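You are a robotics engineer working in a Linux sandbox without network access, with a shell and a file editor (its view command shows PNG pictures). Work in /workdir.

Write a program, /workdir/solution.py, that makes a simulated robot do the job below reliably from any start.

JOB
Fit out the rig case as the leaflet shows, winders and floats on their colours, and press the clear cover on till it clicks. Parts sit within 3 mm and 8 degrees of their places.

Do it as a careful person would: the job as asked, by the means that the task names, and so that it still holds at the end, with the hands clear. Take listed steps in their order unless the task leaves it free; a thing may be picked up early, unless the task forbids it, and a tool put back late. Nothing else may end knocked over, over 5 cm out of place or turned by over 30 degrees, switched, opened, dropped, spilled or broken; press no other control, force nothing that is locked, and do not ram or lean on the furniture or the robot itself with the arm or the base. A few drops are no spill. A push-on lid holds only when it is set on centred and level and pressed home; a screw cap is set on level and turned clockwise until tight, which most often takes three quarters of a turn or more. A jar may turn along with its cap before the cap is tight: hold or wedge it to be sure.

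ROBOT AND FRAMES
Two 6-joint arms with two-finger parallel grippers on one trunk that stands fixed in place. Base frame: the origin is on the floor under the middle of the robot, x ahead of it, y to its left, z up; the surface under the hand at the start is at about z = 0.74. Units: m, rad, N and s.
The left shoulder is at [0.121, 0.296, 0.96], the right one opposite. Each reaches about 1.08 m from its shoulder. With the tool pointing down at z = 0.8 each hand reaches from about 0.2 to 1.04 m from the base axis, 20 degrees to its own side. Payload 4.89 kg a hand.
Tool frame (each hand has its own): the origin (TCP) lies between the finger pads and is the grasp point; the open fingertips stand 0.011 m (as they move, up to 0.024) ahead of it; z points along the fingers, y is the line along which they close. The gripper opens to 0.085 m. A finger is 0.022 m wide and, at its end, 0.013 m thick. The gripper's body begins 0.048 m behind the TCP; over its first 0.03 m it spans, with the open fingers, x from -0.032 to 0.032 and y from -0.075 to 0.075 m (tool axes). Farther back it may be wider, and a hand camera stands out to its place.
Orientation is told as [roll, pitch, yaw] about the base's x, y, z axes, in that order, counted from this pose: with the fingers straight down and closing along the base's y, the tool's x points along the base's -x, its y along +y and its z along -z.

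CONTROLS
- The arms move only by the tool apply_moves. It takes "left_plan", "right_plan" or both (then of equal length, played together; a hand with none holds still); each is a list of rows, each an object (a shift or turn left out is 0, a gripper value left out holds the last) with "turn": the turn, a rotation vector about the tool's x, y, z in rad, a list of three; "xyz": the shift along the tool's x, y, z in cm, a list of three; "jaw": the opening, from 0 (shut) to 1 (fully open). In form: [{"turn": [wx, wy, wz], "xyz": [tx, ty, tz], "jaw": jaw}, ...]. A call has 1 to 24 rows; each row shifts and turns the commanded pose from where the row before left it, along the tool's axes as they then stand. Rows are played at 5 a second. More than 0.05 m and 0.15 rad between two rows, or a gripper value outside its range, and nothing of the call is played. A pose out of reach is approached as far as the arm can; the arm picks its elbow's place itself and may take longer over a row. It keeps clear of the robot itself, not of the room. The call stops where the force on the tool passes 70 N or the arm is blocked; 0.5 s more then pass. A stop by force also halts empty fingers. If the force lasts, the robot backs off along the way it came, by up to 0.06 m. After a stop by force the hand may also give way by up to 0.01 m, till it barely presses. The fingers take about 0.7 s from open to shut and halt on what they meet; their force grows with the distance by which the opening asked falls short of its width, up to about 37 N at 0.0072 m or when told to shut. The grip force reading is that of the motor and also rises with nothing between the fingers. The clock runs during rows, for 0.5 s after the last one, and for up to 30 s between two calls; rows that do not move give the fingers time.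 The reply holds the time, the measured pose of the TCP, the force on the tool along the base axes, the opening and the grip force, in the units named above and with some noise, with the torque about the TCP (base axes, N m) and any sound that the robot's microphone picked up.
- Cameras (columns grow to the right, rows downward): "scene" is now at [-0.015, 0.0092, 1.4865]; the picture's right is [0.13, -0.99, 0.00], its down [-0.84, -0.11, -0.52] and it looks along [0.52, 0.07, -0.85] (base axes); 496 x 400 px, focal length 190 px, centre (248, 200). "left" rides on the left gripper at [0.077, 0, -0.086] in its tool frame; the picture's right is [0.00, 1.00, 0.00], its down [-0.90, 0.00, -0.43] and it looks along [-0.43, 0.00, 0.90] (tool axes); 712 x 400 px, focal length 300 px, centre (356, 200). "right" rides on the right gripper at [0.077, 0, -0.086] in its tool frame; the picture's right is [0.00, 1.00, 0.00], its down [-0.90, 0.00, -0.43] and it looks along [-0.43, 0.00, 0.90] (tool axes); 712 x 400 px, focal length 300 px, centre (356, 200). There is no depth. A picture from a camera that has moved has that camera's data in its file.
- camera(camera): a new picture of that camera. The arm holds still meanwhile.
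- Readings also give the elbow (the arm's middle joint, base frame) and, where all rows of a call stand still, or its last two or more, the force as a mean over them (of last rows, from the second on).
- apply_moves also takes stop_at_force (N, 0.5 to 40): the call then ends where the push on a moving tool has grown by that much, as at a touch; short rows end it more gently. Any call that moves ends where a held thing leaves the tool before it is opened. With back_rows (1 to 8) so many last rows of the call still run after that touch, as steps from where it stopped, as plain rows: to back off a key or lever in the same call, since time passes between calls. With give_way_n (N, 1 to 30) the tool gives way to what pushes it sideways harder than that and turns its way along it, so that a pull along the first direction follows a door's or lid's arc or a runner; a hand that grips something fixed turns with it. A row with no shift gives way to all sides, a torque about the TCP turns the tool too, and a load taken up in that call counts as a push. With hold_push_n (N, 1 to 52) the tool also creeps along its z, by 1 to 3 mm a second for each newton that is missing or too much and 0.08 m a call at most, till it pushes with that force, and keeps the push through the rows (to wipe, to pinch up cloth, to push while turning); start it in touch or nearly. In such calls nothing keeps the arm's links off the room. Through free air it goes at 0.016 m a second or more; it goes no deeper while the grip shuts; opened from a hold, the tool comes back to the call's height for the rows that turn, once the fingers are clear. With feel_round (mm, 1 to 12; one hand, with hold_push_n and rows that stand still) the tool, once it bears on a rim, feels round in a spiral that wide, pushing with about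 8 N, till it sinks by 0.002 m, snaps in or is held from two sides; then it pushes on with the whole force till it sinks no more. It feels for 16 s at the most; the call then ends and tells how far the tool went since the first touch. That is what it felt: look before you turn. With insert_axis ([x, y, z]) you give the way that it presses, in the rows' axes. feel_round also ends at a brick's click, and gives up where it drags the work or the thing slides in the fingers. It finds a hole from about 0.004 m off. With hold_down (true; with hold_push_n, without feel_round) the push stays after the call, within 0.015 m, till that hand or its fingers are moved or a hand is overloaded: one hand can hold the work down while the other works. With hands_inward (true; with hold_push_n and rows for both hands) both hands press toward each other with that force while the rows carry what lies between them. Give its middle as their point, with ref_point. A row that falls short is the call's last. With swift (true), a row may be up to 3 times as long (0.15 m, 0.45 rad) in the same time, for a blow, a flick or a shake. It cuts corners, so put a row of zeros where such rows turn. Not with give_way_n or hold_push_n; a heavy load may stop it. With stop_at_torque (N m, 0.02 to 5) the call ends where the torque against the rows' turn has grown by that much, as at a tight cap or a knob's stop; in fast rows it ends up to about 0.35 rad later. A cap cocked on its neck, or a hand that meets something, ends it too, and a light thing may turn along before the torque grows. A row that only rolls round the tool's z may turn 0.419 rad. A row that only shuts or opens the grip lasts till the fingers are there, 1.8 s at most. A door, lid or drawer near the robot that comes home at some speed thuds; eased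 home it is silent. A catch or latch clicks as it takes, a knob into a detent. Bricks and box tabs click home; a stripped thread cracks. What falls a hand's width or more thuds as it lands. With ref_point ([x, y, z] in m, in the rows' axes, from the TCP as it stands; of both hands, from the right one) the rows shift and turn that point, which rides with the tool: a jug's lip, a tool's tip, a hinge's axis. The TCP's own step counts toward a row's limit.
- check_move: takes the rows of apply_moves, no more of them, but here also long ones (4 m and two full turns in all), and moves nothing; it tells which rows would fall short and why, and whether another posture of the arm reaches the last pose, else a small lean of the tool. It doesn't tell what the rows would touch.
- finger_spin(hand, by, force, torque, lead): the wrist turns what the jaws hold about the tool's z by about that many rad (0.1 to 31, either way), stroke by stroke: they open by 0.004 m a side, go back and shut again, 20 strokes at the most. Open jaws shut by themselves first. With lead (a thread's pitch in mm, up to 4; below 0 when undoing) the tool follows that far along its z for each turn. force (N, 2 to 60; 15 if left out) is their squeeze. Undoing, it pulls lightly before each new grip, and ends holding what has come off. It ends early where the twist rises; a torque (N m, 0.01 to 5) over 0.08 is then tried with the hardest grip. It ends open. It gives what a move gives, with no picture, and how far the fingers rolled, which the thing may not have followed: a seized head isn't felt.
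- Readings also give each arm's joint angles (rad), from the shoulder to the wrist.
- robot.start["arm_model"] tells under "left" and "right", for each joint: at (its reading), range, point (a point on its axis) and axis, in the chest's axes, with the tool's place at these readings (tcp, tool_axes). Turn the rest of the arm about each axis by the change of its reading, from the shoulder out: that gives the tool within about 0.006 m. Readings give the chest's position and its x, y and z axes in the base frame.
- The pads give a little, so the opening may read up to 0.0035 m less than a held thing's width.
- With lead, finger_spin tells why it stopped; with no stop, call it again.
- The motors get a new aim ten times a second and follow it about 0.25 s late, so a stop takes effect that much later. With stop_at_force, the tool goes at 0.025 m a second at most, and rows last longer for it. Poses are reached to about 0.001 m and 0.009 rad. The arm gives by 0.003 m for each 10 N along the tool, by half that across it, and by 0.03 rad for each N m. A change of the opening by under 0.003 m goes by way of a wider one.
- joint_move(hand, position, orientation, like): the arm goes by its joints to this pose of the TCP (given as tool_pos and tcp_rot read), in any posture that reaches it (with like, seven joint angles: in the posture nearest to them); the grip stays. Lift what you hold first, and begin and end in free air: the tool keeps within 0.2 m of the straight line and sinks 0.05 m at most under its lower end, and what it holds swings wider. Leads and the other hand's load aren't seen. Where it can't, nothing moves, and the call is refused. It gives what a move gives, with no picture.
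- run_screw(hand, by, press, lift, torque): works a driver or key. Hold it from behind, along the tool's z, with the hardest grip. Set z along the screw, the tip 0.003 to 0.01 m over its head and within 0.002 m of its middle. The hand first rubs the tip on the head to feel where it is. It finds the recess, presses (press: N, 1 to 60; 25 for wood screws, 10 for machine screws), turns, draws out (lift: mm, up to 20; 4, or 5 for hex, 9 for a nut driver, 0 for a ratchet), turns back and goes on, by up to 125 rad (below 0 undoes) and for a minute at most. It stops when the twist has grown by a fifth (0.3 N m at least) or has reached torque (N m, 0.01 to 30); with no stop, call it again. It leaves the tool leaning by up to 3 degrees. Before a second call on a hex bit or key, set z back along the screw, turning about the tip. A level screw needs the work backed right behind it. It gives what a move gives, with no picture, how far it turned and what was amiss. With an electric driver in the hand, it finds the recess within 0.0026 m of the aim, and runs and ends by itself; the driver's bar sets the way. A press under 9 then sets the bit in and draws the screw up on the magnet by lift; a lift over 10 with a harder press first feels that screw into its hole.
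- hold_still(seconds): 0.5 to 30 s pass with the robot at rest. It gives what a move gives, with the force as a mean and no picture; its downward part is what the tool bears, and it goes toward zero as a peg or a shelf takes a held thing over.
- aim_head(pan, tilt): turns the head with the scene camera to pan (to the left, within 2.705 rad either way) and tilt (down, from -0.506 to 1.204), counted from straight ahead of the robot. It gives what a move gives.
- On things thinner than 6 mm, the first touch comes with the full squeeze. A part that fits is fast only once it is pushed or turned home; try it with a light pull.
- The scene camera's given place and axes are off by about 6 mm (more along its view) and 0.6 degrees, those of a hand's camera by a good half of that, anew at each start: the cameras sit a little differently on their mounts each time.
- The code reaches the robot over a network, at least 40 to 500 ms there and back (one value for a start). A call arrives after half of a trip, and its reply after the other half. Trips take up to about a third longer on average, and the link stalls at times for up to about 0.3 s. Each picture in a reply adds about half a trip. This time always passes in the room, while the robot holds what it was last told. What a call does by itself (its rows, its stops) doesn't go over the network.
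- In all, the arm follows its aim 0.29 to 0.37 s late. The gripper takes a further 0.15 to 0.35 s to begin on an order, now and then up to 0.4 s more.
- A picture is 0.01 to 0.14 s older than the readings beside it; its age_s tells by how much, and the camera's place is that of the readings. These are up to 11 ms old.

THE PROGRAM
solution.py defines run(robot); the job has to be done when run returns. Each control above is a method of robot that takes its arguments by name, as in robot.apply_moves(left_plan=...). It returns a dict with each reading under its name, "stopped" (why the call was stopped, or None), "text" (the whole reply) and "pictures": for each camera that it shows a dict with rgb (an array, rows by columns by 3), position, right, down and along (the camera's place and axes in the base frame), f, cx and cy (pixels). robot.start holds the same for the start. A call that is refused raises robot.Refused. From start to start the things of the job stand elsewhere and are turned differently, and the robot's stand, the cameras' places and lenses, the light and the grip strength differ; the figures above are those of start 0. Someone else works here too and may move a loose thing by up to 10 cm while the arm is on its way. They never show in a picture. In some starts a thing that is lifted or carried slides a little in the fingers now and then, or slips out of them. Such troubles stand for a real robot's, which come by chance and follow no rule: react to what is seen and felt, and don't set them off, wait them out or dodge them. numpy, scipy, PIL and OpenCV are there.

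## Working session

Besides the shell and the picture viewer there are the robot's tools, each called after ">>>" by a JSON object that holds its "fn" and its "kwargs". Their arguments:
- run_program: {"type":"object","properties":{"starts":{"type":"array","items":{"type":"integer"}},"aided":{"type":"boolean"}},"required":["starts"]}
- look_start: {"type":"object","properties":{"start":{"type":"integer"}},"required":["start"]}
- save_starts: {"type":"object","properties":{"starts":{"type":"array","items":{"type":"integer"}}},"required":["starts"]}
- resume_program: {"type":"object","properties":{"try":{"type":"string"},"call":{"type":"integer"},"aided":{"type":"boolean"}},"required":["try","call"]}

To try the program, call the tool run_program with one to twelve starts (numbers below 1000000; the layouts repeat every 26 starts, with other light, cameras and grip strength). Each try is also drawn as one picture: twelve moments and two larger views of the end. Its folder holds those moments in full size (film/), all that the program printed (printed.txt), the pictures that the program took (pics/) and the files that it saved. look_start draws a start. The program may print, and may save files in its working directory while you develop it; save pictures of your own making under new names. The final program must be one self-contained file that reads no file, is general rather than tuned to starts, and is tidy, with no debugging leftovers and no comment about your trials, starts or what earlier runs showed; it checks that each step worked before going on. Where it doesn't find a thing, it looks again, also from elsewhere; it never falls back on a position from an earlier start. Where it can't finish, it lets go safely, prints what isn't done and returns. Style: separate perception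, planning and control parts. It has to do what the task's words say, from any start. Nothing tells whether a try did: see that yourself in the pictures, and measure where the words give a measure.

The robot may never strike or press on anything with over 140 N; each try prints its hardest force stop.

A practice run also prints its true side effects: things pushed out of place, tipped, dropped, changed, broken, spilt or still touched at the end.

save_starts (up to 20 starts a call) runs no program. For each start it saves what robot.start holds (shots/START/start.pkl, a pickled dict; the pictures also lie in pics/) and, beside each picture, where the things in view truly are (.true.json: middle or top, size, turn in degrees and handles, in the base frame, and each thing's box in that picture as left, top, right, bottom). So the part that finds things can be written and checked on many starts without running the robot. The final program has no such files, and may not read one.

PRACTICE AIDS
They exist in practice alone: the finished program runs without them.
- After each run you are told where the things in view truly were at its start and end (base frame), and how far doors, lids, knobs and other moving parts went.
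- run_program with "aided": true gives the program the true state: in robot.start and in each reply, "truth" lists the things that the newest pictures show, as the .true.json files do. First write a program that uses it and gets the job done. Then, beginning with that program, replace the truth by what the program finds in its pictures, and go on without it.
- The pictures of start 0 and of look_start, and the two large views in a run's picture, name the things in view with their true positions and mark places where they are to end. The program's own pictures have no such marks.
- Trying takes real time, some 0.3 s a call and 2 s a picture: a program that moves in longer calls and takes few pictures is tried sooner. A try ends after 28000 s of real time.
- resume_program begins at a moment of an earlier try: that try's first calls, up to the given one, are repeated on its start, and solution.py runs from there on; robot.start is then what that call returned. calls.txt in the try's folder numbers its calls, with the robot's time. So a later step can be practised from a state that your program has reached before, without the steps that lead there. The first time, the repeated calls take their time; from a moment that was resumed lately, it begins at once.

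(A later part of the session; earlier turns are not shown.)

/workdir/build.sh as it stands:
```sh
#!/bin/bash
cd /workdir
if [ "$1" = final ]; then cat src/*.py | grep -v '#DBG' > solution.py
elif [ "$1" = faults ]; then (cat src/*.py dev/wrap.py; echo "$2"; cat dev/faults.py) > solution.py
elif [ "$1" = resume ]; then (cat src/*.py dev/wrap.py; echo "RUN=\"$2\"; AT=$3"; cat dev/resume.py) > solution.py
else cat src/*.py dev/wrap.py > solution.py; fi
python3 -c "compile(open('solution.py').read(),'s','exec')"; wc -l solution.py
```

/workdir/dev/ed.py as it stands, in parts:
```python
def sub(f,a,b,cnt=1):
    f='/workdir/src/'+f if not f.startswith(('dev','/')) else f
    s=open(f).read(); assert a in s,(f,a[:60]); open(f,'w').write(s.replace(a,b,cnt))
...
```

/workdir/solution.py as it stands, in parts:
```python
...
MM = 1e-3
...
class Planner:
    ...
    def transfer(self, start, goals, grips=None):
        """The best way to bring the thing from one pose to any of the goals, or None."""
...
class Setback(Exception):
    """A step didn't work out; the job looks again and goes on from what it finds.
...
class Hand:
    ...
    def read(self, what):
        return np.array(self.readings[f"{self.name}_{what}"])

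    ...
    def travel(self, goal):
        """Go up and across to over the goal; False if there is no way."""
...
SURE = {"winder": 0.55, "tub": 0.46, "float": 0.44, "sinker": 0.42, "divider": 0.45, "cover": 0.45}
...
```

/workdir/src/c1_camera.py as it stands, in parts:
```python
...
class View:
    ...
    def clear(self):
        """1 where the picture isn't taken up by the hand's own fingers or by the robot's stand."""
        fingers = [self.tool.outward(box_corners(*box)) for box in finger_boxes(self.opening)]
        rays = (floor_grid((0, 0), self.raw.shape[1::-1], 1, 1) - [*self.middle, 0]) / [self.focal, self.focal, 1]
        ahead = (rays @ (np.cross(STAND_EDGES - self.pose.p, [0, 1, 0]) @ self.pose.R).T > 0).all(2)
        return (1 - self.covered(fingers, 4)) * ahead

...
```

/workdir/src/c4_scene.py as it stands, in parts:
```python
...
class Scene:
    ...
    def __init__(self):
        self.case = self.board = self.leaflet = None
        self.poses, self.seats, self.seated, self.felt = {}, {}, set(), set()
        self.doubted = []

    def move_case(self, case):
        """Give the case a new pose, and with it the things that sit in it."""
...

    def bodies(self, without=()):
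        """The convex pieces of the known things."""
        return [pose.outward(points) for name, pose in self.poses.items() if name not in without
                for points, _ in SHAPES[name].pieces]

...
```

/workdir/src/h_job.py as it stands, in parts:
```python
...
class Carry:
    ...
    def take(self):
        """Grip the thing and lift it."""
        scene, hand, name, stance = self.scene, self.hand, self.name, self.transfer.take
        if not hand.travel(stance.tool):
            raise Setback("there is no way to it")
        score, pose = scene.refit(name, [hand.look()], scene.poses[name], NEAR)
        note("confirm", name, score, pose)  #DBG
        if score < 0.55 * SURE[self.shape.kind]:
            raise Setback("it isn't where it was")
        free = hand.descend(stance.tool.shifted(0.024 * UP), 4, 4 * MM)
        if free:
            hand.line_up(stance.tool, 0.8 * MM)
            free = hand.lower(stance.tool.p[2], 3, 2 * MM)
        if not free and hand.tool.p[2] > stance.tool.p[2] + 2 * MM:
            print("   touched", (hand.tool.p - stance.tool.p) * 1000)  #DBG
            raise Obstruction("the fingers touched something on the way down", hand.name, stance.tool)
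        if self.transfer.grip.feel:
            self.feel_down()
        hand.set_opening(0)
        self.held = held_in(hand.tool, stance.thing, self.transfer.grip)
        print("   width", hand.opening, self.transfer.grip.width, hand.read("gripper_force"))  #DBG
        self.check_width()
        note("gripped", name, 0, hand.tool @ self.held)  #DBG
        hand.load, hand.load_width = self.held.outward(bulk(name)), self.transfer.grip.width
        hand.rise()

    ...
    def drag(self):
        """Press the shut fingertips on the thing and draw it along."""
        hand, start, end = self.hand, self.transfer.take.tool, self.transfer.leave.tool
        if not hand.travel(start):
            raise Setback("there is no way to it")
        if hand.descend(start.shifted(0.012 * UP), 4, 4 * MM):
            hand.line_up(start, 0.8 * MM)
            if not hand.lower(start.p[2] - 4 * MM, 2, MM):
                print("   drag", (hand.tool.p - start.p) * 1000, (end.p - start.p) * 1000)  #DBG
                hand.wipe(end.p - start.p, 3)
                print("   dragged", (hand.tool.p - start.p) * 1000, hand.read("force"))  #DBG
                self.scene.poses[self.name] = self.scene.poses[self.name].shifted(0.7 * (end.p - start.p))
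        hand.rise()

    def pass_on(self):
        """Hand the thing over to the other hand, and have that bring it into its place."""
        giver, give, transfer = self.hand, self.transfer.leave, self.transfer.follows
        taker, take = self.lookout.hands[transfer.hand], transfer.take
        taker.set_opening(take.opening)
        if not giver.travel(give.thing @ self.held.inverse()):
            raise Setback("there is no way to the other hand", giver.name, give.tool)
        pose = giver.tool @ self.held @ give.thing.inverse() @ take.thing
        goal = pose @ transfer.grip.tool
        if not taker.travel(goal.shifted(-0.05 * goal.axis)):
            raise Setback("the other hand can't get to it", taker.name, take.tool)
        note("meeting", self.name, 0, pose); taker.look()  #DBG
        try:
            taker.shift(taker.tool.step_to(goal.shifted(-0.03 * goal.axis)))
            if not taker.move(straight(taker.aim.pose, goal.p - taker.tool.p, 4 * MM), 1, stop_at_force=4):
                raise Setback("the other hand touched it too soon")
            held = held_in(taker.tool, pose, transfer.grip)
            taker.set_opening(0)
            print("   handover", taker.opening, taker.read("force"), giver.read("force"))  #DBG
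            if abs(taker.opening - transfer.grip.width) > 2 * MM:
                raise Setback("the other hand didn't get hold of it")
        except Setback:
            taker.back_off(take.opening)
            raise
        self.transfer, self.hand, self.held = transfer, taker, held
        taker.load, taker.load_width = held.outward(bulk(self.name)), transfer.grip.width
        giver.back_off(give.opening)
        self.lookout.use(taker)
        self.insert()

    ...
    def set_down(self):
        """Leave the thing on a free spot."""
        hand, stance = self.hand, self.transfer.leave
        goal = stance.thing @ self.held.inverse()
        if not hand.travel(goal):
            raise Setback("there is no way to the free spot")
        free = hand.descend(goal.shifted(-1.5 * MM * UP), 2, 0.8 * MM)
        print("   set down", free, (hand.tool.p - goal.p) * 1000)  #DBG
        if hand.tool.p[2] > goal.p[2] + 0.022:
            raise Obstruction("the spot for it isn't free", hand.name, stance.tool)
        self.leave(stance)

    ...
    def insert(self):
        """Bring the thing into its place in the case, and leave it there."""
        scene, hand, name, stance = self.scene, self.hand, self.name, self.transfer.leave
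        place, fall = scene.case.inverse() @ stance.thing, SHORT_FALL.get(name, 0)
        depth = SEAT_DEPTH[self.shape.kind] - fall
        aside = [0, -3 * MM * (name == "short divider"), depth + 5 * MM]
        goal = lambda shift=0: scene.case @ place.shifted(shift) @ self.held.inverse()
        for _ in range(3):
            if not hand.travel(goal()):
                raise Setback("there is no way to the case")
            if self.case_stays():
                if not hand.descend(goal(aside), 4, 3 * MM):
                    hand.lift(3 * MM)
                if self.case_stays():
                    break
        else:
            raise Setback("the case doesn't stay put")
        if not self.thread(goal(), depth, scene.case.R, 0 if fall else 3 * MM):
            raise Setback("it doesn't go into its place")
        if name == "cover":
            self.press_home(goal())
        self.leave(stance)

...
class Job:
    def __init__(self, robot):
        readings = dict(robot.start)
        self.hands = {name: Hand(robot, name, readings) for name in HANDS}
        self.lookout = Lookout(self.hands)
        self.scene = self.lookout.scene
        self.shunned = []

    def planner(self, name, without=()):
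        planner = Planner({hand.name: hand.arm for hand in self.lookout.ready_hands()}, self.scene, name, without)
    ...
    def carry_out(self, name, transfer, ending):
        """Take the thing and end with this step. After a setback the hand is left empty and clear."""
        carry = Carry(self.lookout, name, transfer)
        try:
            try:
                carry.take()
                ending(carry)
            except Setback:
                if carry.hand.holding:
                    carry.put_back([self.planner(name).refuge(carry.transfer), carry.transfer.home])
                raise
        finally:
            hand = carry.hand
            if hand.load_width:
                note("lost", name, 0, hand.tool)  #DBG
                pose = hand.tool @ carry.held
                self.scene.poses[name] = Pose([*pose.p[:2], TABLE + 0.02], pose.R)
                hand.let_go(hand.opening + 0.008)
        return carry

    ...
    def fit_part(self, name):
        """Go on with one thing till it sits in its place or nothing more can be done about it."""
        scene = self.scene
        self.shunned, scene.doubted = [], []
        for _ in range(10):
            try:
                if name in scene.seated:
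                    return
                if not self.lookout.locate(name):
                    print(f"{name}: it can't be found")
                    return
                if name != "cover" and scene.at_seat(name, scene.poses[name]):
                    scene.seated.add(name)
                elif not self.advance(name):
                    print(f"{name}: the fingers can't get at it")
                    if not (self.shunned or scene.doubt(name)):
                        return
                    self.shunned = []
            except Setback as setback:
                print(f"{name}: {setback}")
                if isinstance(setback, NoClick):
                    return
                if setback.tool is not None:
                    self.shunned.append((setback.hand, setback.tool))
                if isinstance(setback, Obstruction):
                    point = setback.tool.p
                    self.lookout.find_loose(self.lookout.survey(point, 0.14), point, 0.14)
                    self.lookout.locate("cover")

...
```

```bash
cd /workdir; python3 - <<'E'
exec(open('dev/ed.py').read())
sub('c4_scene.py','''        self.doubted = []

''','''        self.doubted, self.missed = [], {}

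''')
sub('c4_scene.py','''    def bodies(self, without=()):''','''    def only_hidden(self, name):
        """A last look has missed the thing. True if one did so before and yet it was found at the same place."""
        before, self.missed[name] = self.missed.get(name), self.poses[name].p
        return before is not None and np.linalg.norm(before - self.missed[name]) < 3 * MM

    def bodies(self, without=()):''')
sub('h_job.py','''        if not hand.travel(stance.tool):
            raise Setback("there is no way to it")
        score,''','''        if not hand.travel(stance.tool):
            raise Setback("there is no way to it", hand.name, stance.tool)
        score,''')
sub('h_job.py','''        if score < 0.55 * SURE[self.shape.kind]:
''','''        if score < 0.55 * SURE[self.shape.kind] and not scene.only_hidden(name):
''')
sub('h_job.py','''        if not hand.travel(start):
            raise Setback("there is no way to it")''','''        if not hand.travel(start):
            raise Setback("there is no way to it", hand.name, start)''')
sub('h_job.py','''raise Setback("there is no way to the free spot")''','''raise Setback("there is no way to the free spot", hand.name, stance.tool)''')
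sub('h_job.py','''raise Setback("there is no way to the case")''','''raise Setback("there is no way to the case", hand.name, stance.tool)''')
sub('h_job.py','''        self.shunned = []

    def planner''','''        self.shunned, self.setbacks = [], []

    def planner''')
sub('h_job.py','''            except Setback:
                if carry.hand.holding:
''','''            except Setback as setback:
                if setback.tool is None and str(setback) in self.setbacks:
                    self.shunned.append((transfer.hand, transfer.take.tool))
                self.setbacks.append(str(setback))
                if carry.hand.holding:
''')
sub('h_job.py','''        """Take the thing and end with this step. After a setback the hand is left empty and clear."""''','''        """Take the thing and end with this step.

        After a setback the hand is left empty and clear; after the same one again, this grip is shunned."""''')
sub('h_job.py','''        self.shunned, scene.doubted = [], []''','''        self.shunned, self.setbacks, scene.doubted = [], [], []''')
E
./build.sh; cp solution.py dev/sol_031.py; cat src/c1_camera.py src/c2_case.py
```

```text
2537 solution.py


# ---------------------------------------------------------------- perception: cameras

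TABLE_GREENNESS = 0.04
EDGE_STEP = 0.06
STAND_EDGES = np.array([[0.168, 0.0, 0.802], [0.169, 0.0, 0.76]])


def above(value, limit, width):
    return np.clip((value - limit) / width + 0.5, 0, 1)


def below(value, limit, width):
    return 1 - above(value, limit, width)


def greenness(red, blue):
    return -0.77 * red - 0.64 * blue


def warmth(red, blue):
    return 0.64 * red - 0.77 * blue


def grey(red, blue):
    return below(np.abs(warmth(red, blue) - 0.03), 0.22, 0.1) * below(np.abs(greenness(red, blue)), 0.13, 0.06)


def neutral(red, blue):
    return grey(red, blue) * below(greenness(red, blue), 0.018, 0.022)


PAINTS = {
    "red": lambda r, b, v: above(r, 0.6, 0.3) * above(b + 0.42 * r, 0, 0.15),
    "orange": lambda r, b, v: above(r, 0.47, 0.14) * below(b + 0.42 * r, 0, 0.15),
    "yellow": lambda r, b, v: below(b, -0.8, 0.25) * below(np.abs(r - 0.13), 0.3, 0.12),
    "green": lambda r, b, v: below(r, -0.4, 0.3) * below(b - 0.5 * r, 0, 0.15),
    "blue": lambda r, b, v: above(b, 0.3, 0.2) * below(r, -0.05, 0.1),
    "line": lambda r, b, v: below(r, -0.4, 0.3) * above(b - 0.5 * r, 0, 0.15) * below(b, 0.2, 0.2),
    "wood": lambda r, b, v: below(np.abs(r - 0.27), 0.15, 0.06) * below(np.abs(b + 0.47), 0.25, 0.08),
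    "table": lambda r, b, v: grey(r, b) * above(greenness(r, b), 0.015, 0.015) * below(v, 1.45, 0.2),
    "white": lambda r, b, v: np.maximum(grey(r, b) * above(v, 1.35, 0.3),
                                        grey(r, b) * above(warmth(r, b) - 2 * greenness(r, b), 0.025, 0.05) * above(v, 0.9, 0.3)),
    "pale": lambda r, b, v: neutral(r, b) * above(v, 0.65, 0.3),
    "dull": lambda r, b, v: (below(np.log(v) + 8 * greenness(r, b) + 0.6 * warmth(r, b), -0.24, 0.64)
                             * below(np.hypot(r, b), 0.4, 0.2)),
    "lead": lambda r, b, v: (below(np.log(v) + 24 * greenness(r, b) + 0.6 * warmth(r, b), 0, 1)
                             * below(np.hypot(r, b), 0.4, 0.2)),
    "black": lambda r, b, v: below(np.hypot(r, b), 0.5, 0.3) * below(v, 0.62, 0.25),
}


class Camera:
    """A hand camera: its place on the tool and its white balance, both refined on the case."""

    def __init__(self, picture, tool):
        axes = np.array([picture["right"], picture["down"], picture["along"]]).T
        self.given = tool.inverse() @ Pose(picture["position"], turn(turn_vector(axes)))
        self.mount = self.given
        self.gains = np.ones(3, np.float32)


class View:
    """One picture of a hand camera, with the pose and opening of the hand that took it."""

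    def __init__(self, picture, camera, tool, opening):
        self.raw = np.asarray(picture["rgb"])
        self.focal = picture["f"]
        self.middle = np.array([picture["cx"], picture["cy"]]) - 0.5
        self.camera, self.tool, self.opening = camera, tool, opening
        self.maps = {}

    @property
    def pose(self):
        return self.tool @ self.camera.mount

    def rgb(self):
        return self.raw.astype(np.float32) * self.camera.gains

    def brightness(self):
        return np.log(self.raw.max(2).astype(np.float32) + 10)

    def tones(self):
        """Red and blue against green (as logarithms), and brightness against the work surface."""
        smooth = cv2.GaussianBlur(self.rgb, (0, 0), 0.7) + 4
        red, blue = (cv2.GaussianBlur(np.log(smooth[..., k] / smooth[..., 1]), (0, 0), 0.6) for k in (0, 2))
        value = smooth.max(2)
        table = (PAINTS["table"](red, blue, 1) * self.clear > 0.3)
        surface = table | (PAINTS["wood"](red, blue, 1) * self.clear > 0.5)
        level = np.median(value[surface] if surface.mean() > 0.03 else value[self.clear > 0])
        if table.mean() > 0.08:
            tint = np.clip(np.median(greenness(red, blue)[table]) - TABLE_GREENNESS, -0.015, 0.02)
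            red, blue = red + 0.77 * tint, blue + 0.64 * tint
        return red, blue, value / level

    def glints(self):
        """How strongly (0 to 1) a small bright spot shines at or next to each pixel."""
        spots = np.minimum(*(cv2.morphologyEx(self.brightness, cv2.MORPH_TOPHAT, np.ones(line))
                             for line in ((1, 9), (9, 1))))
        return np.clip(cv2.GaussianBlur(cv2.dilate(spots, np.ones((5, 5))), (0, 0), 1) / 0.5, 0, 1)

    def edges(self):
        """How clearly an edge runs through each pixel: cosine and sine of twice its normal's angle."""
        smooth = cv2.GaussianBlur(np.log(self.rgb + 12), (0, 0), 0.7)
        x, y = (cv2.Sobel(smooth, -1, *order) / 8 for order in ((1, 0), (0, 1)))
        doubled = (x * x - y * y).sum(2), 2 * (x * y).sum(2)
        return [cv2.GaussianBlur(part / (np.hypot(*doubled) + EDGE_STEP ** 2), (0, 0), 0.8) for part in doubled]

    def paint(self, *names):
        """How well (0 to 1) each pixel matches one of these paints."""
        if names not in self.maps:
            self.maps = dict(list(self.maps.items())[-2:])
            self.maps[names] = np.minimum(sum(PAINTS[name](*self.tones) for name in names), 1)
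        return self.maps[names]

    def clear(self):
        """1 where the picture isn't taken up by the hand's own fingers or by the robot's stand."""
        fingers = [self.tool.outward(box_corners(*box)) for box in finger_boxes(self.opening)]
        rays = (floor_grid((0, 0), self.raw.shape[1::-1], 1, 1) - [*self.middle, 0]) / [self.focal, self.focal, 1]
        ahead = (rays @ (np.cross(STAND_EDGES - self.pose.p, [0, 1, 0]) @ self.pose.R).T > 0).all(2)
        return (1 - self.covered(fingers, 4)) * ahead

    def covered(self, bodies, margin):
        """1 in and round the outlines of convex bodies, each given by its corner points."""
        mask = np.zeros(self.raw.shape[:2], np.float32)
        for corners in bodies:
            outline = cv2.convexHull(np.round(self.project(corners)).astype(np.int32))
            cv2.fillConvexPoly(mask, outline, 1)
        return cv2.dilate(mask, np.ones((2 * margin + 1,) * 2, np.uint8))

    def project(self, points):
        local = self.pose.inward(points)
        return self.focal * local[..., :2] / np.maximum(local[..., 2:], 0.01) + self.middle

    def sample(self, image, pixels):
        """The image's values at the pixels; 0 outside of it."""
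        form = pixels.shape[:-1] + image.shape[2:]
        if pixels.size == 0:
            return np.zeros(form, np.float32)
        grid = pixels.astype(np.float32).reshape(-1, *pixels.shape[-2:])
        return cv2.remap(image, grid, None, cv2.INTER_LINEAR).reshape(form)

    def at(self, image, points):
        return self.sample(image, self.project(points))

    def slopes(self, points, normals):
        """How far each point's pixel moves along its normal for a shift of the point."""
        pose = self.pose
        local = pose.inward(points)
        along = -(normals * local[:, :2]).sum(1) / local[:, 2]
        return (np.column_stack([normals, along]) * self.focal / local[:, 2:]) @ pose.R.T


def floor_grid(low, high, height, step):
    """Points of a level grid, indexed by y and x."""
    x, y = np.meshgrid(np.arange(low[0], high[0], step), np.arange(low[1], high[1], step))
    return np.stack([x, y, np.full_like(x, height)], -1)


def best_offsets(strength, offsets, reach, merit=1.0):
    """Place, index and height of each row's best peak, preferring those near the middle."""
    peaks = np.zeros(strength.shape, bool)
    peaks[:, 1:-1] = (strength[:, 1:-1] >= strength[:, :-2]) & (strength[:, 1:-1] > strength[:, 2:])
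    nearness = np.exp(-0.5 * (offsets / (0.8 * reach)) ** 2)
    best = (peaks * np.sqrt(np.maximum(strength, 0)) * merit * nearness).argmax(1)
    index = np.arange(len(best)), best.clip(1, len(offsets) - 2)
    before, peak, after = (strength[index[0], index[1] + k] for k in (-1, 0, 1))
    between = np.clip((before - after) / np.minimum(2 * (before - 2 * peak + after), -1e-6), -1, 1)
    return offsets[best] + between * (offsets[1] - offsets[0]), index, peak * peaks[index]


def robust_step(jacobian, misses, scale, stiffness, strain):
    """Gauss-Newton step on the misses, with springs of this stiffness against the strain."""
    step = np.zeros(jacobian.shape[1])
    for _ in range(4):
        weighted = jacobian.T / (1 + ((misses - jacobian @ step) / scale) ** 2)
        step = np.linalg.solve(weighted @ jacobian + np.diag(stiffness),
                               weighted @ misses - stiffness * strain)
    return step


# ---------------------------------------------------------------- perception: the case

CASE_POINTS, CASE_OUTWARD = case_edges()


def around(point, radius):
    return np.subtract(point[:2], radius), np.add(point[:2], radius)


def ranked(fits):
    return sorted(fits, key=lambda fit: -fit[0])


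def best_of(fits):
    return max(fits, key=lambda fit: fit[0], default=(0.0, None))


def ridges(views, grid):
    """How much each point of the grid is brighter than what lies round it."""
    total = 0
    for view in views:
        flat = view.at(view.brightness, grid)
        seen = cv2.erode(view.at(view.clear, grid), np.ones((7, 7), np.uint8))
        contrast = cv2.GaussianBlur(flat, (0, 0), 0.6) - cv2.GaussianBlur(flat, (0, 0), 2.0)
        total = total + seen * np.tanh(contrast / 0.08)
    return total


def spot_case(views, low, high, lifts=(0.0,)):
    """The level pose within these bounds at which the case's walls best match bright ridges.

    The lifts make up for a camera whose height is in doubt."""
    step, half = 2 * MM, 75
    grid = floor_grid(np.subtract(low, half * step), np.add(high, half * step), TABLE + 21 * MM, step)
    maps = [ridges(views, grid + lift * UP) for lift in lifts]
    fits = []
    for yaw in np.radians(np.arange(0, 360, 2)):
        crests = (CASE_POINTS - 1.5 * MM * CASE_OUTWARD) @ yawed(yaw).T
        columns, rows = np.round(crests[:, :2] / step).astype(int).T + half
        template = np.zeros((2 * half + 1,) * 2, np.float32)
        np.add.at(template, (rows, columns), 1)
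        for shown in maps:
            _, score, _, (column, row) = cv2.minMaxLoc(cv2.matchTemplate(shown, template, cv2.TM_CCORR))
            fits.append((score, level_pose(*grid[row + half, column + half, :2], TABLE, yaw)))
    return best_of(fits)[1]


def match_case(view, case, clear, reach):
    """The case's edge points in sight: those met in the picture, where, and along which normals."""
    points, outward = case.outward(CASE_POINTS), CASE_OUTWARD @ case.R.T
    pixels = view.project(points)
    along = view.project(points + 1e-4 * np.cross(UP, outward)) - pixels
    normals = unit(along[:, ::-1] * [-1, 1])
    offsets = np.arange(-reach - 0.5, reach + 0.51, 0.25)
    profile = view.sample(view.brightness, pixels[:, None] + offsets[:, None] * normals[:, None])
    misses, _, drop = best_offsets(profile[:, :-4] - profile[:, 4:], offsets[2:-2], reach)
    sighted = view.sample(clear, pixels) > 0.99
    met = sighted & (drop > 0.05)
    return CASE_POINTS[met], (pixels + misses[:, None] * normals)[met], normals[met], sighted.sum()


def fit_case(views, guesses, bodies=(), calibrate=False):
    """The case's pose from a guess for each view, and the share of its edges that are met.

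    With calibrate, the camera's mount is fitted along with it."""
    camera, case = views[0].camera, guesses[0]
    clears = [view.clear * (1 - view.covered(bodies, 2)) for view in views]
    stiffness = np.r_[1, 1, 1e12, 1e12, 1e12, 1, np.full(6, 1e4 if calibrate else 1e12)]
    for reach, scale in ((5, 4), (4, 2), (3, 1), (3, 0.6), (2, 0.4), (2, 0.4)):
        rows, misses, sighted = [], [], 0
        for view, guess, clear in zip(views, guesses, clears):
            own, pixels, normals, count = match_case(view, guess, clear, reach)
            points = case.outward(own)
            slopes = view.slopes(points, normals)
            rows.append(np.hstack([slopes, np.cross(points - case.p, slopes), -slopes @ view.tool.R,
                                   -np.cross(points - view.pose.p, slopes) @ view.tool.R]))
            misses.append(((pixels - view.project(points)) * normals).sum(1))
            sighted += count
        misses = np.concatenate(misses)
        strain = np.r_[np.zeros(6), camera.mount.p - camera.given.p,
                       turn_vector(camera.mount.R @ camera.given.R.T)] * calibrate
        step = robust_step(np.vstack(rows), misses, scale, stiffness, strain)
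        case = level_pose(*(case.p + step[:3])[:2], TABLE, case.yaw + step[5])
        guesses = [case] * len(views)
        if calibrate:
            camera.mount = camera.mount.nudged(step[6:])
    return case, np.sum(np.abs(misses) < 0.8) / max(sighted, 150)


def fit_mount(views, near):
    """Fit a camera's mount to its views of the case, beginning with those that agree on where that is."""
    guesses = [fit_case([view], [spot_case([view], *around(near, 0.11), (-8 * MM, 0, 8 * MM))])[0] for view in views]
    agreeing = max(([k for k, other in enumerate(guesses) if np.linalg.norm(other.p - guess.p) < 0.018
                     and abs(wrap(other.yaw - guess.yaw)) < 0.06] for guess in guesses), key=len)
    case, _ = fit_case([views[k] for k in agreeing], [guesses[k] for k in agreeing], calibrate=True)
    return fit_case(views, [case] * len(views), calibrate=True)


def white_balance(views, case):
    """Gains that make the bare floor of the empty case grey."""
    floor = case.outward(floor_grid((-0.1, -0.018), (0.1, 0.005), CASE_FLOOR * MM, 3 * MM).reshape(-1, 3))
    colours = [view.at(view.raw.astype(np.float32), floor)[view.at(view.clear, floor) > 0.99] for view in views]
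    colour = np.median(np.vstack(colours), 0)
    return (colour.mean() / colour).astype(np.float32)


def read_colours(views, case):
    """The colours of the case's pockets and of its posts, in their order."""
    def best_order(colours, marks):
        shown = np.array([[np.mean([view.at(view.paint(colour), case.outward(mark * MM)) for view in views])
                           for colour in colours] for mark in marks])
        order = max(itertools.permutations(range(len(colours))), key=lambda order: shown[range(len(order)), order].sum())
        return [colours[k] for k in order]

    pocket_floor = floor_grid((-6, -15), (7, 16), CASE_FLOOR, 3).reshape(-1, 3)
    return (best_order(WINDER_COLOURS, [pocket_floor + [x, y, 0] for x, y in POCKETS]),
            best_order(FLOAT_COLOURS, [6 * circle(16) + post[:3] for post in POSTS]))
```

>>> {"fn": "run_program", "kwargs": {"starts": [255,333,312,313,314,315,316,317,318,319], "aided": true}}

```text
start 255: the program ran to its end; ended at 1102 s after 672 calls; force stops 0; side effects: none; picture: runs/031_start255/film.png
truly, at the start (base frame, m): rig case middle [0.356, -0.195, 0.752], turned -84.0 degrees; long divider middle [0.44, 0.145, 0.77], turned -90.0 degrees; short divider middle [0.315, 0.215, 0.77], turned -90.0 degrees; red rig winder middle [0.504, -0.05, 0.766], turned 145.0 degrees; orange rig winder middle [0.444, 0.343, 0.766], turned -89.0 degrees; yellow rig winder middle [0.648, 0.279, 0.766], turned 96.0 degrees; green rig winder middle [0.403, -0.005, 0.775], turned 139.0 degrees; blue rig winder middle [0.535, 0.121, 0.775], turned 93.0 degrees; spare hook tub middle [0.297, 0.302, 0.766], turned 120.0 degrees; medium sinker middle [0.247, 0.142, 0.76], turned 172.0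 degrees; large sinker middle [0.62, 0.019, 0.762], turned 63.0 degrees; orange float middle [0.243, 0.018, 0.767], turned 172.0 degrees; white float middle [0.406, 0.22, 0.776], turned 47.0 degrees; clear cover middle [0.569, -0.199, 0.782], turned -101.0 degrees; case parts board middle [0.42, 0.145, 0.753], turned -90.0 degrees; red beaded hook middle [0.509, -0.512, 0.756], turned -76.0 degrees
truly, at the end (base frame, m): rig case middle [0.351, -0.199, 0.752], turned -85.0 degrees; long divider middle [0.351, -0.199, 0.766], turned -85.0 degrees; short divider middle [0.317, -0.22, 0.766], turned -174.0 degrees; red rig winder middle [0.378, -0.098, 0.771], turned 95.0 degrees; orange rig winder middle [0.381, -0.132, 0.771], turned -85.0 degrees; yellow rig winder middle [0.384, -0.167, 0.771], turned 95.0 degrees; green rig winder middle [0.388, -0.2, 0.771], turned 95.0 degrees; blue rig winder middle [0.391, -0.235, 0.771], turned 95.0 degrees; spare hook tub middle [0.395, -0.282, 0.762], turned 61.0 degrees; small sinker middle [0.304, -0.109, 0.763], turned -130.0 degrees; medium sinker middle [0.307, -0.146, 0.765], turned 80.0 degrees; large sinker middle [0.311, -0.187, 0.767], turned 97.0 degrees; orange float middle [0.317, -0.252, 0.772], turned -156.0 degrees; white float middle [0.321, -0.294, 0.772], turned -31.0 degrees; clear cover middle [0.351, -0.199, 0.794], turned -84.0 degrees
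red winder: it isn't where it was
red winder: the grip had the wrong width
cover: it doesn't go into its place
The rig case is fitted out and closed.

start 333: the program ran to its end; ended at 882 s after 602 calls; force stops 0; side effects: none; picture: runs/031_start333/film.png
truly, at the start (base frame, m): rig case middle [0.356, -0.195, 0.752], turned -84.0 degrees; long divider middle [0.44, 0.145, 0.77], turned -90.0 degrees; short divider middle [0.315, 0.215, 0.77], turned -90.0 degrees; red rig winder middle [0.504, -0.05, 0.766], turned 145.0 degrees; orange rig winder middle [0.444, 0.343, 0.766], turned -89.0 degrees; yellow rig winder middle [0.648, 0.279, 0.766], turned 96.0 degrees; green rig winder middle [0.403, -0.005, 0.775], turned 139.0 degrees; blue rig winder middle [0.535, 0.121, 0.775], turned 93.0 degrees; spare hook tub middle [0.297, 0.302, 0.766], turned 120.0 degrees; medium sinker middle [0.247, 0.142, 0.76], turned 172.0 degrees; large sinker middle [0.62, 0.019, 0.762], turned 63.0 degrees; orange float middle [0.243, 0.018, 0.767], turned 172.0 degrees; white float middle [0.406, 0.22, 0.776], turned 47.0 degrees; clear cover middle [0.569, -0.199, 0.782], turned -101.0 degrees; case leaflet middle [0.8, -0.119, 0.873], turned -92.0 degrees; red beaded hook middle [0.509, -0.512, 0.756], turned -76.0 degrees
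truly, at the end (base frame, m): rig case middle [0.355, -0.198, 0.752], turned -85.0 degrees; long divider middle [0.355, -0.198, 0.766], turned -85.0 degrees; short divider middle [0.321, -0.219, 0.766], turned -175.0 degrees; red rig winder middle [0.382, -0.098, 0.771], turned 94.0 degrees; orange rig winder middle [0.386, -0.132, 0.771], turned -86.0 degrees; yellow rig winder middle [0.389, -0.166, 0.771], turned 95.0 degrees; green rig winder middle [0.392, -0.2, 0.771], turned 95.0 degrees; blue rig winder middle [0.395, -0.234, 0.771], turned 95.0 degrees; spare hook tub middle [0.397, -0.281, 0.762], turned 57.0 degrees; small sinker middle [0.309, -0.108, 0.763], turned -115.0 degrees; medium sinker middle [0.312, -0.145, 0.765], turned 61.0 degrees; large sinker middle [0.316, -0.186, 0.767], turned 95.0 degrees; orange float middle [0.321, -0.251, 0.772], turned -157.0 degrees; white float middle [0.324, -0.293, 0.772], turned -35.0 degrees; clear cover middle [0.355, -0.198, 0.794], turned -85.0 degrees
red winder: it isn't where it was
red winder: the fingers touched something on the way down
The rig case is fitted out and closed.

start 312: the program ran to its end; ended at 834 s after 591 calls; force stops 0; side effects: none; picture: runs/031_start312/film.png
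truly, at the start (base frame, m): rig case middle [0.328, -0.082, 0.752], turned -92.0 degrees; long divider middle [0.44, 0.245, 0.77], turned -90.0 degrees; short divider middle [0.315, 0.315, 0.77], turned -90.0 degrees; red rig winder middle [0.474, 0.18, 0.775], turned -166.0 degrees; orange rig winder middle [0.318, 0.199, 0.775], turned -172.0 degrees; yellow rig winder middle [0.624, 0.138, 0.766], turned 136.0 degrees; green rig winder middle [0.253, 0.295, 0.766], turned -179.0 degrees; blue rig winder middle [0.527, 0.404, 0.775], turned 24.0 degrees; spare hook tub middle [0.504, 0.077, 0.766], turned 20.0 degrees; medium sinker middle [0.248, 0.216, 0.76], turned 73.0 degrees; large sinker middle [0.377, 0.344, 0.771], turned 43.0 degrees; orange float middle [0.376, 0.231, 0.776], turned 179.0 degrees; white float middle [0.465, 0.44, 0.767], turned 144.0 degrees; clear cover middle [0.52, -0.098, 0.782], turned -97.0 degrees; case leaflet middle [0.778, 0.092, 0.873], turned -93.0 degrees; case parts board middle [0.42, 0.245, 0.753], turned -90.0 degrees
truly, at the end (base frame, m): rig case middle [0.328, -0.081, 0.752], turned -92.0 degrees; long divider middle [0.328, -0.081, 0.766], turned -92.0 degrees; short divider middle [0.292, -0.098, 0.766], turned 178.0 degrees; red rig winder middle [0.367, 0.015, 0.771], turned 88.0 degrees; orange rig winder middle [0.366, -0.02, 0.771], turned 88.0 degrees; yellow rig winder middle [0.365, -0.053, 0.771], turned 88.0 degrees; green rig winder middle [0.363, -0.087, 0.771], turned 88.0 degrees; blue rig winder middle [0.363, -0.121, 0.771], turned -92.0 degrees; spare hook tub middle [0.36, -0.17, 0.762], turned -29.0 degrees; small sinker middle [0.293, 0.013, 0.763], turned -149.0 degrees; medium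 sinker middle [0.292, -0.024, 0.765], turned 100.0 degrees; large sinker middle [0.291, -0.065, 0.767], turned 44.0 degrees; orange float middle [0.289, -0.13, 0.772], turned -149.0 degrees; white float middle [0.287, -0.172, 0.772], turned 66.0 degrees; clear cover middle [0.328, -0.081, 0.794], turned -92.0 degrees
The rig case is fitted out and closed.

start 313: the program ran to its end; ended at 952 s after 556 calls; force stops 0; side effects: none; picture: runs/031_start313/film.png
truly, at the start (base frame, m): rig case middle [0.363, -0.131, 0.752], turned -87.0 degrees; long divider middle [0.44, 0.245, 0.77], turned -90.0 degrees; short divider middle [0.315, 0.315, 0.77], turned -90.0 degrees; red rig winder middle [0.309, 0.027, 0.748], turned -5.0 degrees; orange rig winder middle [0.558, 0.316, 0.775], turned 36.0 degrees; yellow rig winder middle [0.336, 0.406, 0.775], turned -176.0 degrees; green rig winder middle [0.499, 0.055, 0.767], turned 76.0 degrees; blue rig winder middle [0.244, 0.151, 0.766], turned 172.0 degrees; spare hook tub middle [0.678, 0.347, 0.757], turned -160.0 degrees; medium sinker middle [0.594, 0.414, 0.76], turned 131.0 degrees; large sinker middle [0.302, 0.115, 0.771], turned -57.0 degrees; orange float middle [0.489, 0.156, 0.776], turned 7.0 degrees; white float middle [0.594, 0.144, 0.767], turned 122.0 degrees; clear cover middle [0.535, -0.09, 0.782], turned -90.0 degrees; case leaflet middle [0.739, 0.027, 0.873], turned -89.0 degrees; case parts board middle [0.42, 0.245, 0.753], turned -90.0 degrees
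truly, at the end (base frame, m): rig case middle [0.362, -0.131, 0.752], turned -87.0 degrees; long divider middle [0.361, -0.131, 0.766], turned -87.0 degrees; short divider middle [0.327, -0.15, 0.766], turned -177.0 degrees; red rig winder middle [0.393, -0.032, 0.771], turned -87.0 degrees; orange rig winder middle [0.395, -0.066, 0.771], turned 93.0 degrees; yellow rig winder middle [0.396, -0.1, 0.771], turned 93.0 degrees; green rig winder middle [0.398, -0.134, 0.771], turned 93.0 degrees; blue rig winder middle [0.4, -0.168, 0.771], turned -87.0 degrees; spare hook tub middle [0.402, -0.216, 0.762], turned 166.0 degrees; small sinker middle [0.319, -0.039, 0.763], turned -83.0 degrees; medium sinker middle [0.321, -0.077, 0.765], turned 72.0 degrees; large sinker middle [0.322, -0.117, 0.767], turned -85.0 degrees; orange float middle [0.326, -0.182, 0.772], turned -60.0 degrees; white float middle [0.327, -0.224, 0.772], turned 80.0 degrees; clear cover middle [0.362, -0.131, 0.794], turned -87.0 degrees
The rig case is fitted out and closed.

start 314: the program ran to its end; ended at 856 s after 587 calls; force stops 0; side effects: none; picture: runs/031_start314/film.png
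truly, at the start (base frame, m): rig case middle [0.272, -0.248, 0.752], turned -89.0 degrees; long divider middle [0.39, 0.095, 0.77], turned -90.0 degrees; short divider middle [0.265, 0.165, 0.77], turned -90.0 degrees; red rig winder middle [0.208, 0.173, 0.766], turned -108.0 degrees; orange rig winder middle [0.576, -0.021, 0.766], turned -53.0 degrees; yellow rig winder middle [0.526, -0.037, 0.766], turned 178.0 degrees; green rig winder middle [0.204, -0.029, 0.766], turned -1.0 degrees; blue rig winder middle [0.552, 0.051, 0.766], turned 25.0 degrees; spare hook tub middle [0.211, 0.091, 0.761], turned -176.0 degrees; medium sinker middle [0.251, -0.021, 0.769], turned -30.0 degrees; large sinker middle [0.595, 0.188, 0.762], turned -93.0 degrees; orange float middle [0.36, 0.202, 0.776], turned 94.0 degrees; white float middle [0.272, 0.043, 0.776], turned -48.0 degrees; clear cover middle [0.485, -0.253, 0.782], turned -102.0 degrees; case leaflet middle [0.732, -0.074, 0.873], turned -95.0 degrees
truly, at the end (base frame, m): rig case middle [0.273, -0.246, 0.752], turned -89.0 degrees; long divider middle [0.273, -0.246, 0.766], turned -89.0 degrees; short divider middle [0.237, -0.265, 0.766], turned 1.0 degrees; red rig winder middle [0.307, -0.149, 0.771], turned -89.0 degrees; orange rig winder middle [0.308, -0.183, 0.771], turned -89.0 degrees; yellow rig winder middle [0.308, -0.217, 0.771], turned -89.0 degrees; green rig winder middle [0.308, -0.251, 0.771], turned 91.0 degrees; blue rig winder middle [0.308, -0.285, 0.771], turned 91.0 degrees; spare hook tub middle [0.309, -0.333, 0.762], turned 165.0 degrees; small sinker middle [0.233, -0.154, 0.763], turned 120.0 degrees; medium sinker middle [0.234, -0.19, 0.765], turned -101.0 degrees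; large sinker middle [0.234, -0.232, 0.767], turned -138.0 degrees; orange float middle [0.235, -0.297, 0.772], turned -43.0 degrees; white float middle [0.236, -0.339, 0.772], turned -119.0 degrees; clear cover middle [0.273, -0.246, 0.794], turned -89.0 degrees
The rig case is fitted out and closed.

start 315: the program ran to its end; ended at 779 s after 536 calls; force stops 0; side effects: none; picture: runs/031_start315/film.png
truly, at the start (base frame, m): rig case middle [0.394, -0.155, 0.752], turned -85.0 degrees; long divider middle [0.49, 0.195, 0.77], turned -90.0 degrees; short divider middle [0.365, 0.265, 0.77], turned -90.0 degrees; red rig winder middle [0.649, 0.297, 0.766], turned -7.0 degrees; orange rig winder middle [0.318, 0.23, 0.766], turned 169.0 degrees; yellow rig winder middle [0.681, 0.172, 0.766], turned 68.0 degrees; green rig winder middle [0.696, 0.037, 0.766], turned 99.0 degrees; blue rig winder middle [0.708, 0.299, 0.766], turned 131.0 degrees; spare hook tub middle [0.474, 0.035, 0.766], turned -58.0 degrees; medium sinker middle [0.354, 0.099, 0.769], turned -22.0 degrees; large sinker middle [0.46, 0.177, 0.771], turned -156.0 degrees; orange float middle [0.555, 0.105, 0.776], turned 146.0 degrees; white float middle [0.693, 0.227, 0.767], turned -112.0 degrees; clear cover middle [0.627, -0.133, 0.782], turned -87.0 degrees; case parts board middle [0.47, 0.195, 0.753], turned -90.0 degrees; red beaded hook middle [0.559, -0.462, 0.756], turned -76.0 degrees
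truly, at the end (base frame, m): rig case middle [0.394, -0.158, 0.752], turned -86.0 degrees; long divider middle [0.394, -0.158, 0.766], turned -86.0 degrees; short divider middle [0.361, -0.178, 0.766], turned -176.0 degrees; red rig winder middle [0.422, -0.059, 0.771], turned -86.0 degrees; orange rig winder middle [0.424, -0.092, 0.771], turned 94.0 degrees; yellow rig winder middle [0.427, -0.127, 0.771], turned 95.0 degrees; green rig winder middle [0.43, -0.16, 0.771], turned 94.0 degrees; blue rig winder middle [0.432, -0.194, 0.771], turned 94.0 degrees; spare hook tub middle [0.436, -0.242, 0.762], turned -60.0 degrees; small sinker middle [0.349, -0.068, 0.763], turned -51.0 degrees; medium sinker middle [0.352, -0.105, 0.765], turned -74.0 degrees; large sinker middle [0.354, -0.146, 0.767], turned 162.0 degrees; orange float middle [0.359, -0.21, 0.772], turned 89.0 degrees; white float middle [0.363, -0.252, 0.772], turned -148.0 degrees; clear cover middle [0.394, -0.158, 0.794], turned -85.0 degrees
large sinker: the grip had the wrong width
The rig case is fitted out and closed.

start 316: the program ran to its end; ended at 925 s after 574 calls; force stops 0; side effects: none; picture: runs/031_start316/film.png
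truly, at the start (base frame, m): rig case middle [0.434, -0.268, 0.752], turned -89.0 degrees; long divider middle [0.54, 0.095, 0.77], turned -90.0 degrees; short divider middle [0.415, 0.165, 0.77], turned -90.0 degrees; red rig winder middle [0.749, -0.074, 0.766], turned 166.0 degrees; orange rig winder middle [0.729, 0.017, 0.766], turned 45.0 degrees; yellow rig winder middle [0.449, 0.261, 0.775], turned 155.0 degrees; green rig winder middle [0.708, -0.079, 0.748], turned 77.0 degrees; blue rig winder middle [0.571, -0.071, 0.775], turned 49.0 degrees; spare hook tub middle [0.478, -0.067, 0.766], turned 78.0 degrees; small sinker middle [0.588, 0.283, 0.747], turned -178.0 degrees; medium sinker middle [0.623, 0.244, 0.769], turned 38.0 degrees; large sinker middle [0.419, 0.093, 0.771], turned -119.0 degrees; orange float middle [0.385, 0.197, 0.776], turned 80.0 degrees; white float middle [0.694, 0.118, 0.767], turned 30.0 degrees; clear cover middle [0.647, -0.246, 0.782], turned 88.0 degrees; case parts board middle [0.52, 0.095, 0.753], turned -90.0 degrees
truly, at the end (base frame, m): rig case middle [0.435, -0.267, 0.752], turned -89.0 degrees; long divider middle [0.435, -0.267, 0.766], turned -89.0 degrees; short divider middle [0.4, -0.286, 0.766], turned -179.0 degrees; red rig winder middle [0.469, -0.17, 0.771], turned 91.0 degrees; orange rig winder middle [0.469, -0.204, 0.771], turned 91.0 degrees; yellow rig winder middle [0.47, -0.238, 0.771], turned 91.0 degrees; green rig winder middle [0.47, -0.272, 0.771], turned -89.0 degrees; blue rig winder middle [0.471, -0.306, 0.771], turned 91.0 degrees; spare hook tub middle [0.473, -0.354, 0.762], turned 52.0 degrees; small sinker middle [0.395, -0.175, 0.763], turned -56.0 degrees; medium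 sinker middle [0.396, -0.212, 0.765], turned 32.0 degrees; large sinker middle [0.396, -0.254, 0.767], turned -144.0 degrees; orange float middle [0.397, -0.318, 0.772], turned 17.0 degrees; white float middle [0.398, -0.36, 0.772], turned -7.0 degrees; clear cover middle [0.435, -0.267, 0.794], turned 91.0 degrees
The rig case is fitted out and closed.

start 317: the program ran to its end; ended at 739 s after 494 calls; force stops 0; side effects: none; picture: runs/031_start317/film.png
truly, at the start (base frame, m): rig case middle [0.293, -0.236, 0.752], turned -87.0 degrees; long divider middle [0.39, 0.145, 0.77], turned -90.0 degrees; short divider middle [0.265, 0.215, 0.77], turned -90.0 degrees; red rig winder middle [0.279, 0.274, 0.775], turned -102.0 degrees; orange rig winder middle [0.434, 0.217, 0.775], turned 107.0 degrees; yellow rig winder middle [0.36, 0.337, 0.766], turned -76.0 degrees; green rig winder middle [0.463, -0.012, 0.775], turned 122.0 degrees; blue rig winder middle [0.204, 0.288, 0.766], turned 28.0 degrees; spare hook tub middle [0.22, 0.169, 0.763], turned 93.0 degrees; medium sinker middle [0.268, -0.014, 0.769], turned -61.0 degrees; large sinker middle [0.473, 0.12, 0.771], turned 64.0 degrees; orange float middle [0.544, -0.028, 0.767], turned 133.0 degrees; white float middle [0.335, 0.129, 0.776], turned -109.0 degrees; clear cover middle [0.489, -0.222, 0.782], turned -87.0 degrees; case leaflet middle [0.719, 0.025, 0.873], turned -92.0 degrees; red beaded hook middle [0.459, -0.512, 0.756], turned -76.0 degrees
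truly, at the end (base frame, m): rig case middle [0.294, -0.235, 0.752], turned -87.0 degrees; long divider middle [0.294, -0.235, 0.766], turned -87.0 degrees; short divider middle [0.259, -0.255, 0.766], turned 4.0 degrees; red rig winder middle [0.324, -0.136, 0.771], turned -87.0 degrees; orange rig winder middle [0.326, -0.17, 0.771], turned 93.0 degrees; yellow rig winder middle [0.327, -0.204, 0.771], turned -87.0 degrees; green rig winder middle [0.331, -0.238, 0.771], turned 93.0 degrees; blue rig winder middle [0.333, -0.272, 0.771], turned 93.0 degrees; spare hook tub middle [0.335, -0.32, 0.762], turned 112.0 degrees; small sinker middle [0.25, -0.144, 0.763], turned 115.0 degrees; medium sinker middle [0.252, -0.181, 0.765], turned -78.0 degrees; large sinker middle [0.255, -0.222, 0.767], turned 23.0 degrees; orange float middle [0.258, -0.287, 0.772], turned 87.0 degrees; white float middle [0.262, -0.329, 0.772], turned -161.0 degrees; clear cover middle [0.294, -0.235, 0.794], turned -87.0 degrees
The rig case is fitted out and closed.

start 318: the program ran to its end; ended at 863 s after 579 calls; force stops 0; side effects: none; picture: runs/031_start318/film.png
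truly, at the start (base frame, m): rig case middle [0.304, -0.284, 0.752], turned -105.0 degrees; long divider middle [0.39, 0.095, 0.77], turned -90.0 degrees; short divider middle [0.265, 0.165, 0.77], turned -90.0 degrees; red rig winder middle [0.267, 0.011, 0.775], turned -118.0 degrees; orange rig winder middle [0.358, -0.046, 0.775], turned 162.0 degrees; yellow rig winder middle [0.587, 0.256, 0.766], turned 103.0 degrees; green rig winder middle [0.564, -0.093, 0.766], turned -87.0 degrees; blue rig winder middle [0.587, 0.02, 0.766], turned -138.0 degrees; spare hook tub middle [0.281, -0.066, 0.766], turned 23.0 degrees; medium sinker middle [0.353, 0.289, 0.76], turned -165.0 degrees; large sinker middle [0.503, -0.029, 0.771], turned -51.0 degrees; orange float middle [0.254, 0.245, 0.776], turned -17.0 degrees; white float middle [0.199, 0.183, 0.767], turned -171.0 degrees; clear cover middle [0.532, -0.283, 0.782], turned -77.0 degrees; red beaded hook middle [0.459, -0.562, 0.756], turned -76.0 degrees; blue beaded hook middle [0.363, -0.576, 0.756], turned -96.0 degrees
truly, at the end (base frame, m): rig case middle [0.303, -0.283, 0.752], turned -105.0 degrees; long divider middle [0.303, -0.283, 0.766], turned -105.0 degrees; short divider middle [0.265, -0.291, 0.766], turned -15.0 degrees; red rig winder middle [0.362, -0.198, 0.771], turned -105.0 degrees; orange rig winder middle [0.354, -0.231, 0.771], turned -105.0 degrees; yellow rig winder middle [0.346, -0.265, 0.771], turned 75.0 degrees; green rig winder middle [0.337, -0.297, 0.771], turned -105.0 degrees; blue rig winder middle [0.328, -0.33, 0.771], turned -105.0 degrees; spare hook tub middle [0.315, -0.376, 0.762], turned 15.0 degrees; small sinker middle [0.29, -0.183, 0.763], turned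 -20.0 degrees; medium sinker middle [0.281, -0.218, 0.765], turned 88.0 degrees; large sinker middle [0.27, -0.258, 0.767], turned -87.0 degrees; orange float middle [0.253, -0.321, 0.772], turned 59.0 degrees; white float middle [0.242, -0.362, 0.772], turned -112.0 degrees; clear cover middle [0.303, -0.283, 0.794], turned -105.0 degrees
red winder: it slipped out of the fingers
The rig case is fitted out and closed.

start 319: the program ran to its end; ended at 817 s after 490 calls; force stops 0; side effects: none; picture: runs/031_start319/film.png
truly, at the start (base frame, m): rig case middle [0.345, -0.235, 0.752], turned -85.0 degrees; long divider middle [0.44, 0.095, 0.77], turned -90.0 degrees; short divider middle [0.315, 0.165, 0.77], turned -90.0 degrees; red rig winder middle [0.498, -0.051, 0.775], turned -85.0 degrees; orange rig winder middle [0.481, 0.149, 0.775], turned -176.0 degrees; yellow rig winder middle [0.654, 0.222, 0.766], turned -64.0 degrees; green rig winder middle [0.533, 0.236, 0.775], turned -63.0 degrees; blue rig winder middle [0.375, 0.129, 0.775], turned -5.0 degrees; spare hook tub middle [0.27, 0.009, 0.763], turned -132.0 degrees; small sinker middle [0.61, 0.031, 0.758], turned 107.0 degrees; medium sinker middle [0.37, -0.071, 0.769], turned -82.0 degrees; large sinker middle [0.615, -0.029, 0.762], turned -11.0 degrees; orange float middle [0.251, 0.113, 0.767], turned 140.0 degrees; white float middle [0.473, 0.248, 0.776], turned -28.0 degrees; clear cover middle [0.58, -0.267, 0.782], turned -107.0 degrees; case leaflet middle [0.808, -0.141, 0.873], turned -91.0 degrees
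truly, at the end (base frame, m): rig case middle [0.346, -0.236, 0.752], turned -85.0 degrees; long divider middle [0.346, -0.236, 0.766], turned -85.0 degrees; short divider middle [0.313, -0.257, 0.766], turned -175.0 degrees; red rig winder middle [0.373, -0.136, 0.771], turned -85.0 degrees; orange rig winder middle [0.377, -0.169, 0.771], turned 95.0 degrees; yellow rig winder middle [0.379, -0.203, 0.771], turned -85.0 degrees; green rig winder middle [0.383, -0.238, 0.771], turned -84.0 degrees; blue rig winder middle [0.386, -0.272, 0.771], turned -85.0 degrees; spare hook tub middle [0.389, -0.318, 0.762], turned -84.0 degrees; small sinker middle [0.3, -0.147, 0.763], turned 74.0 degrees; medium sinker middle [0.304, -0.183, 0.765], turned -75.0 degrees; large sinker middle [0.307, -0.224, 0.767], turned -38.0 degrees; orange float middle [0.313, -0.289, 0.772], turned 84.0 degrees; white float middle [0.316, -0.33, 0.772], turned -74.0 degrees; clear cover middle [0.346, -0.236, 0.794], turned -85.0 degrees
The rig case is fitted out and closed.
```

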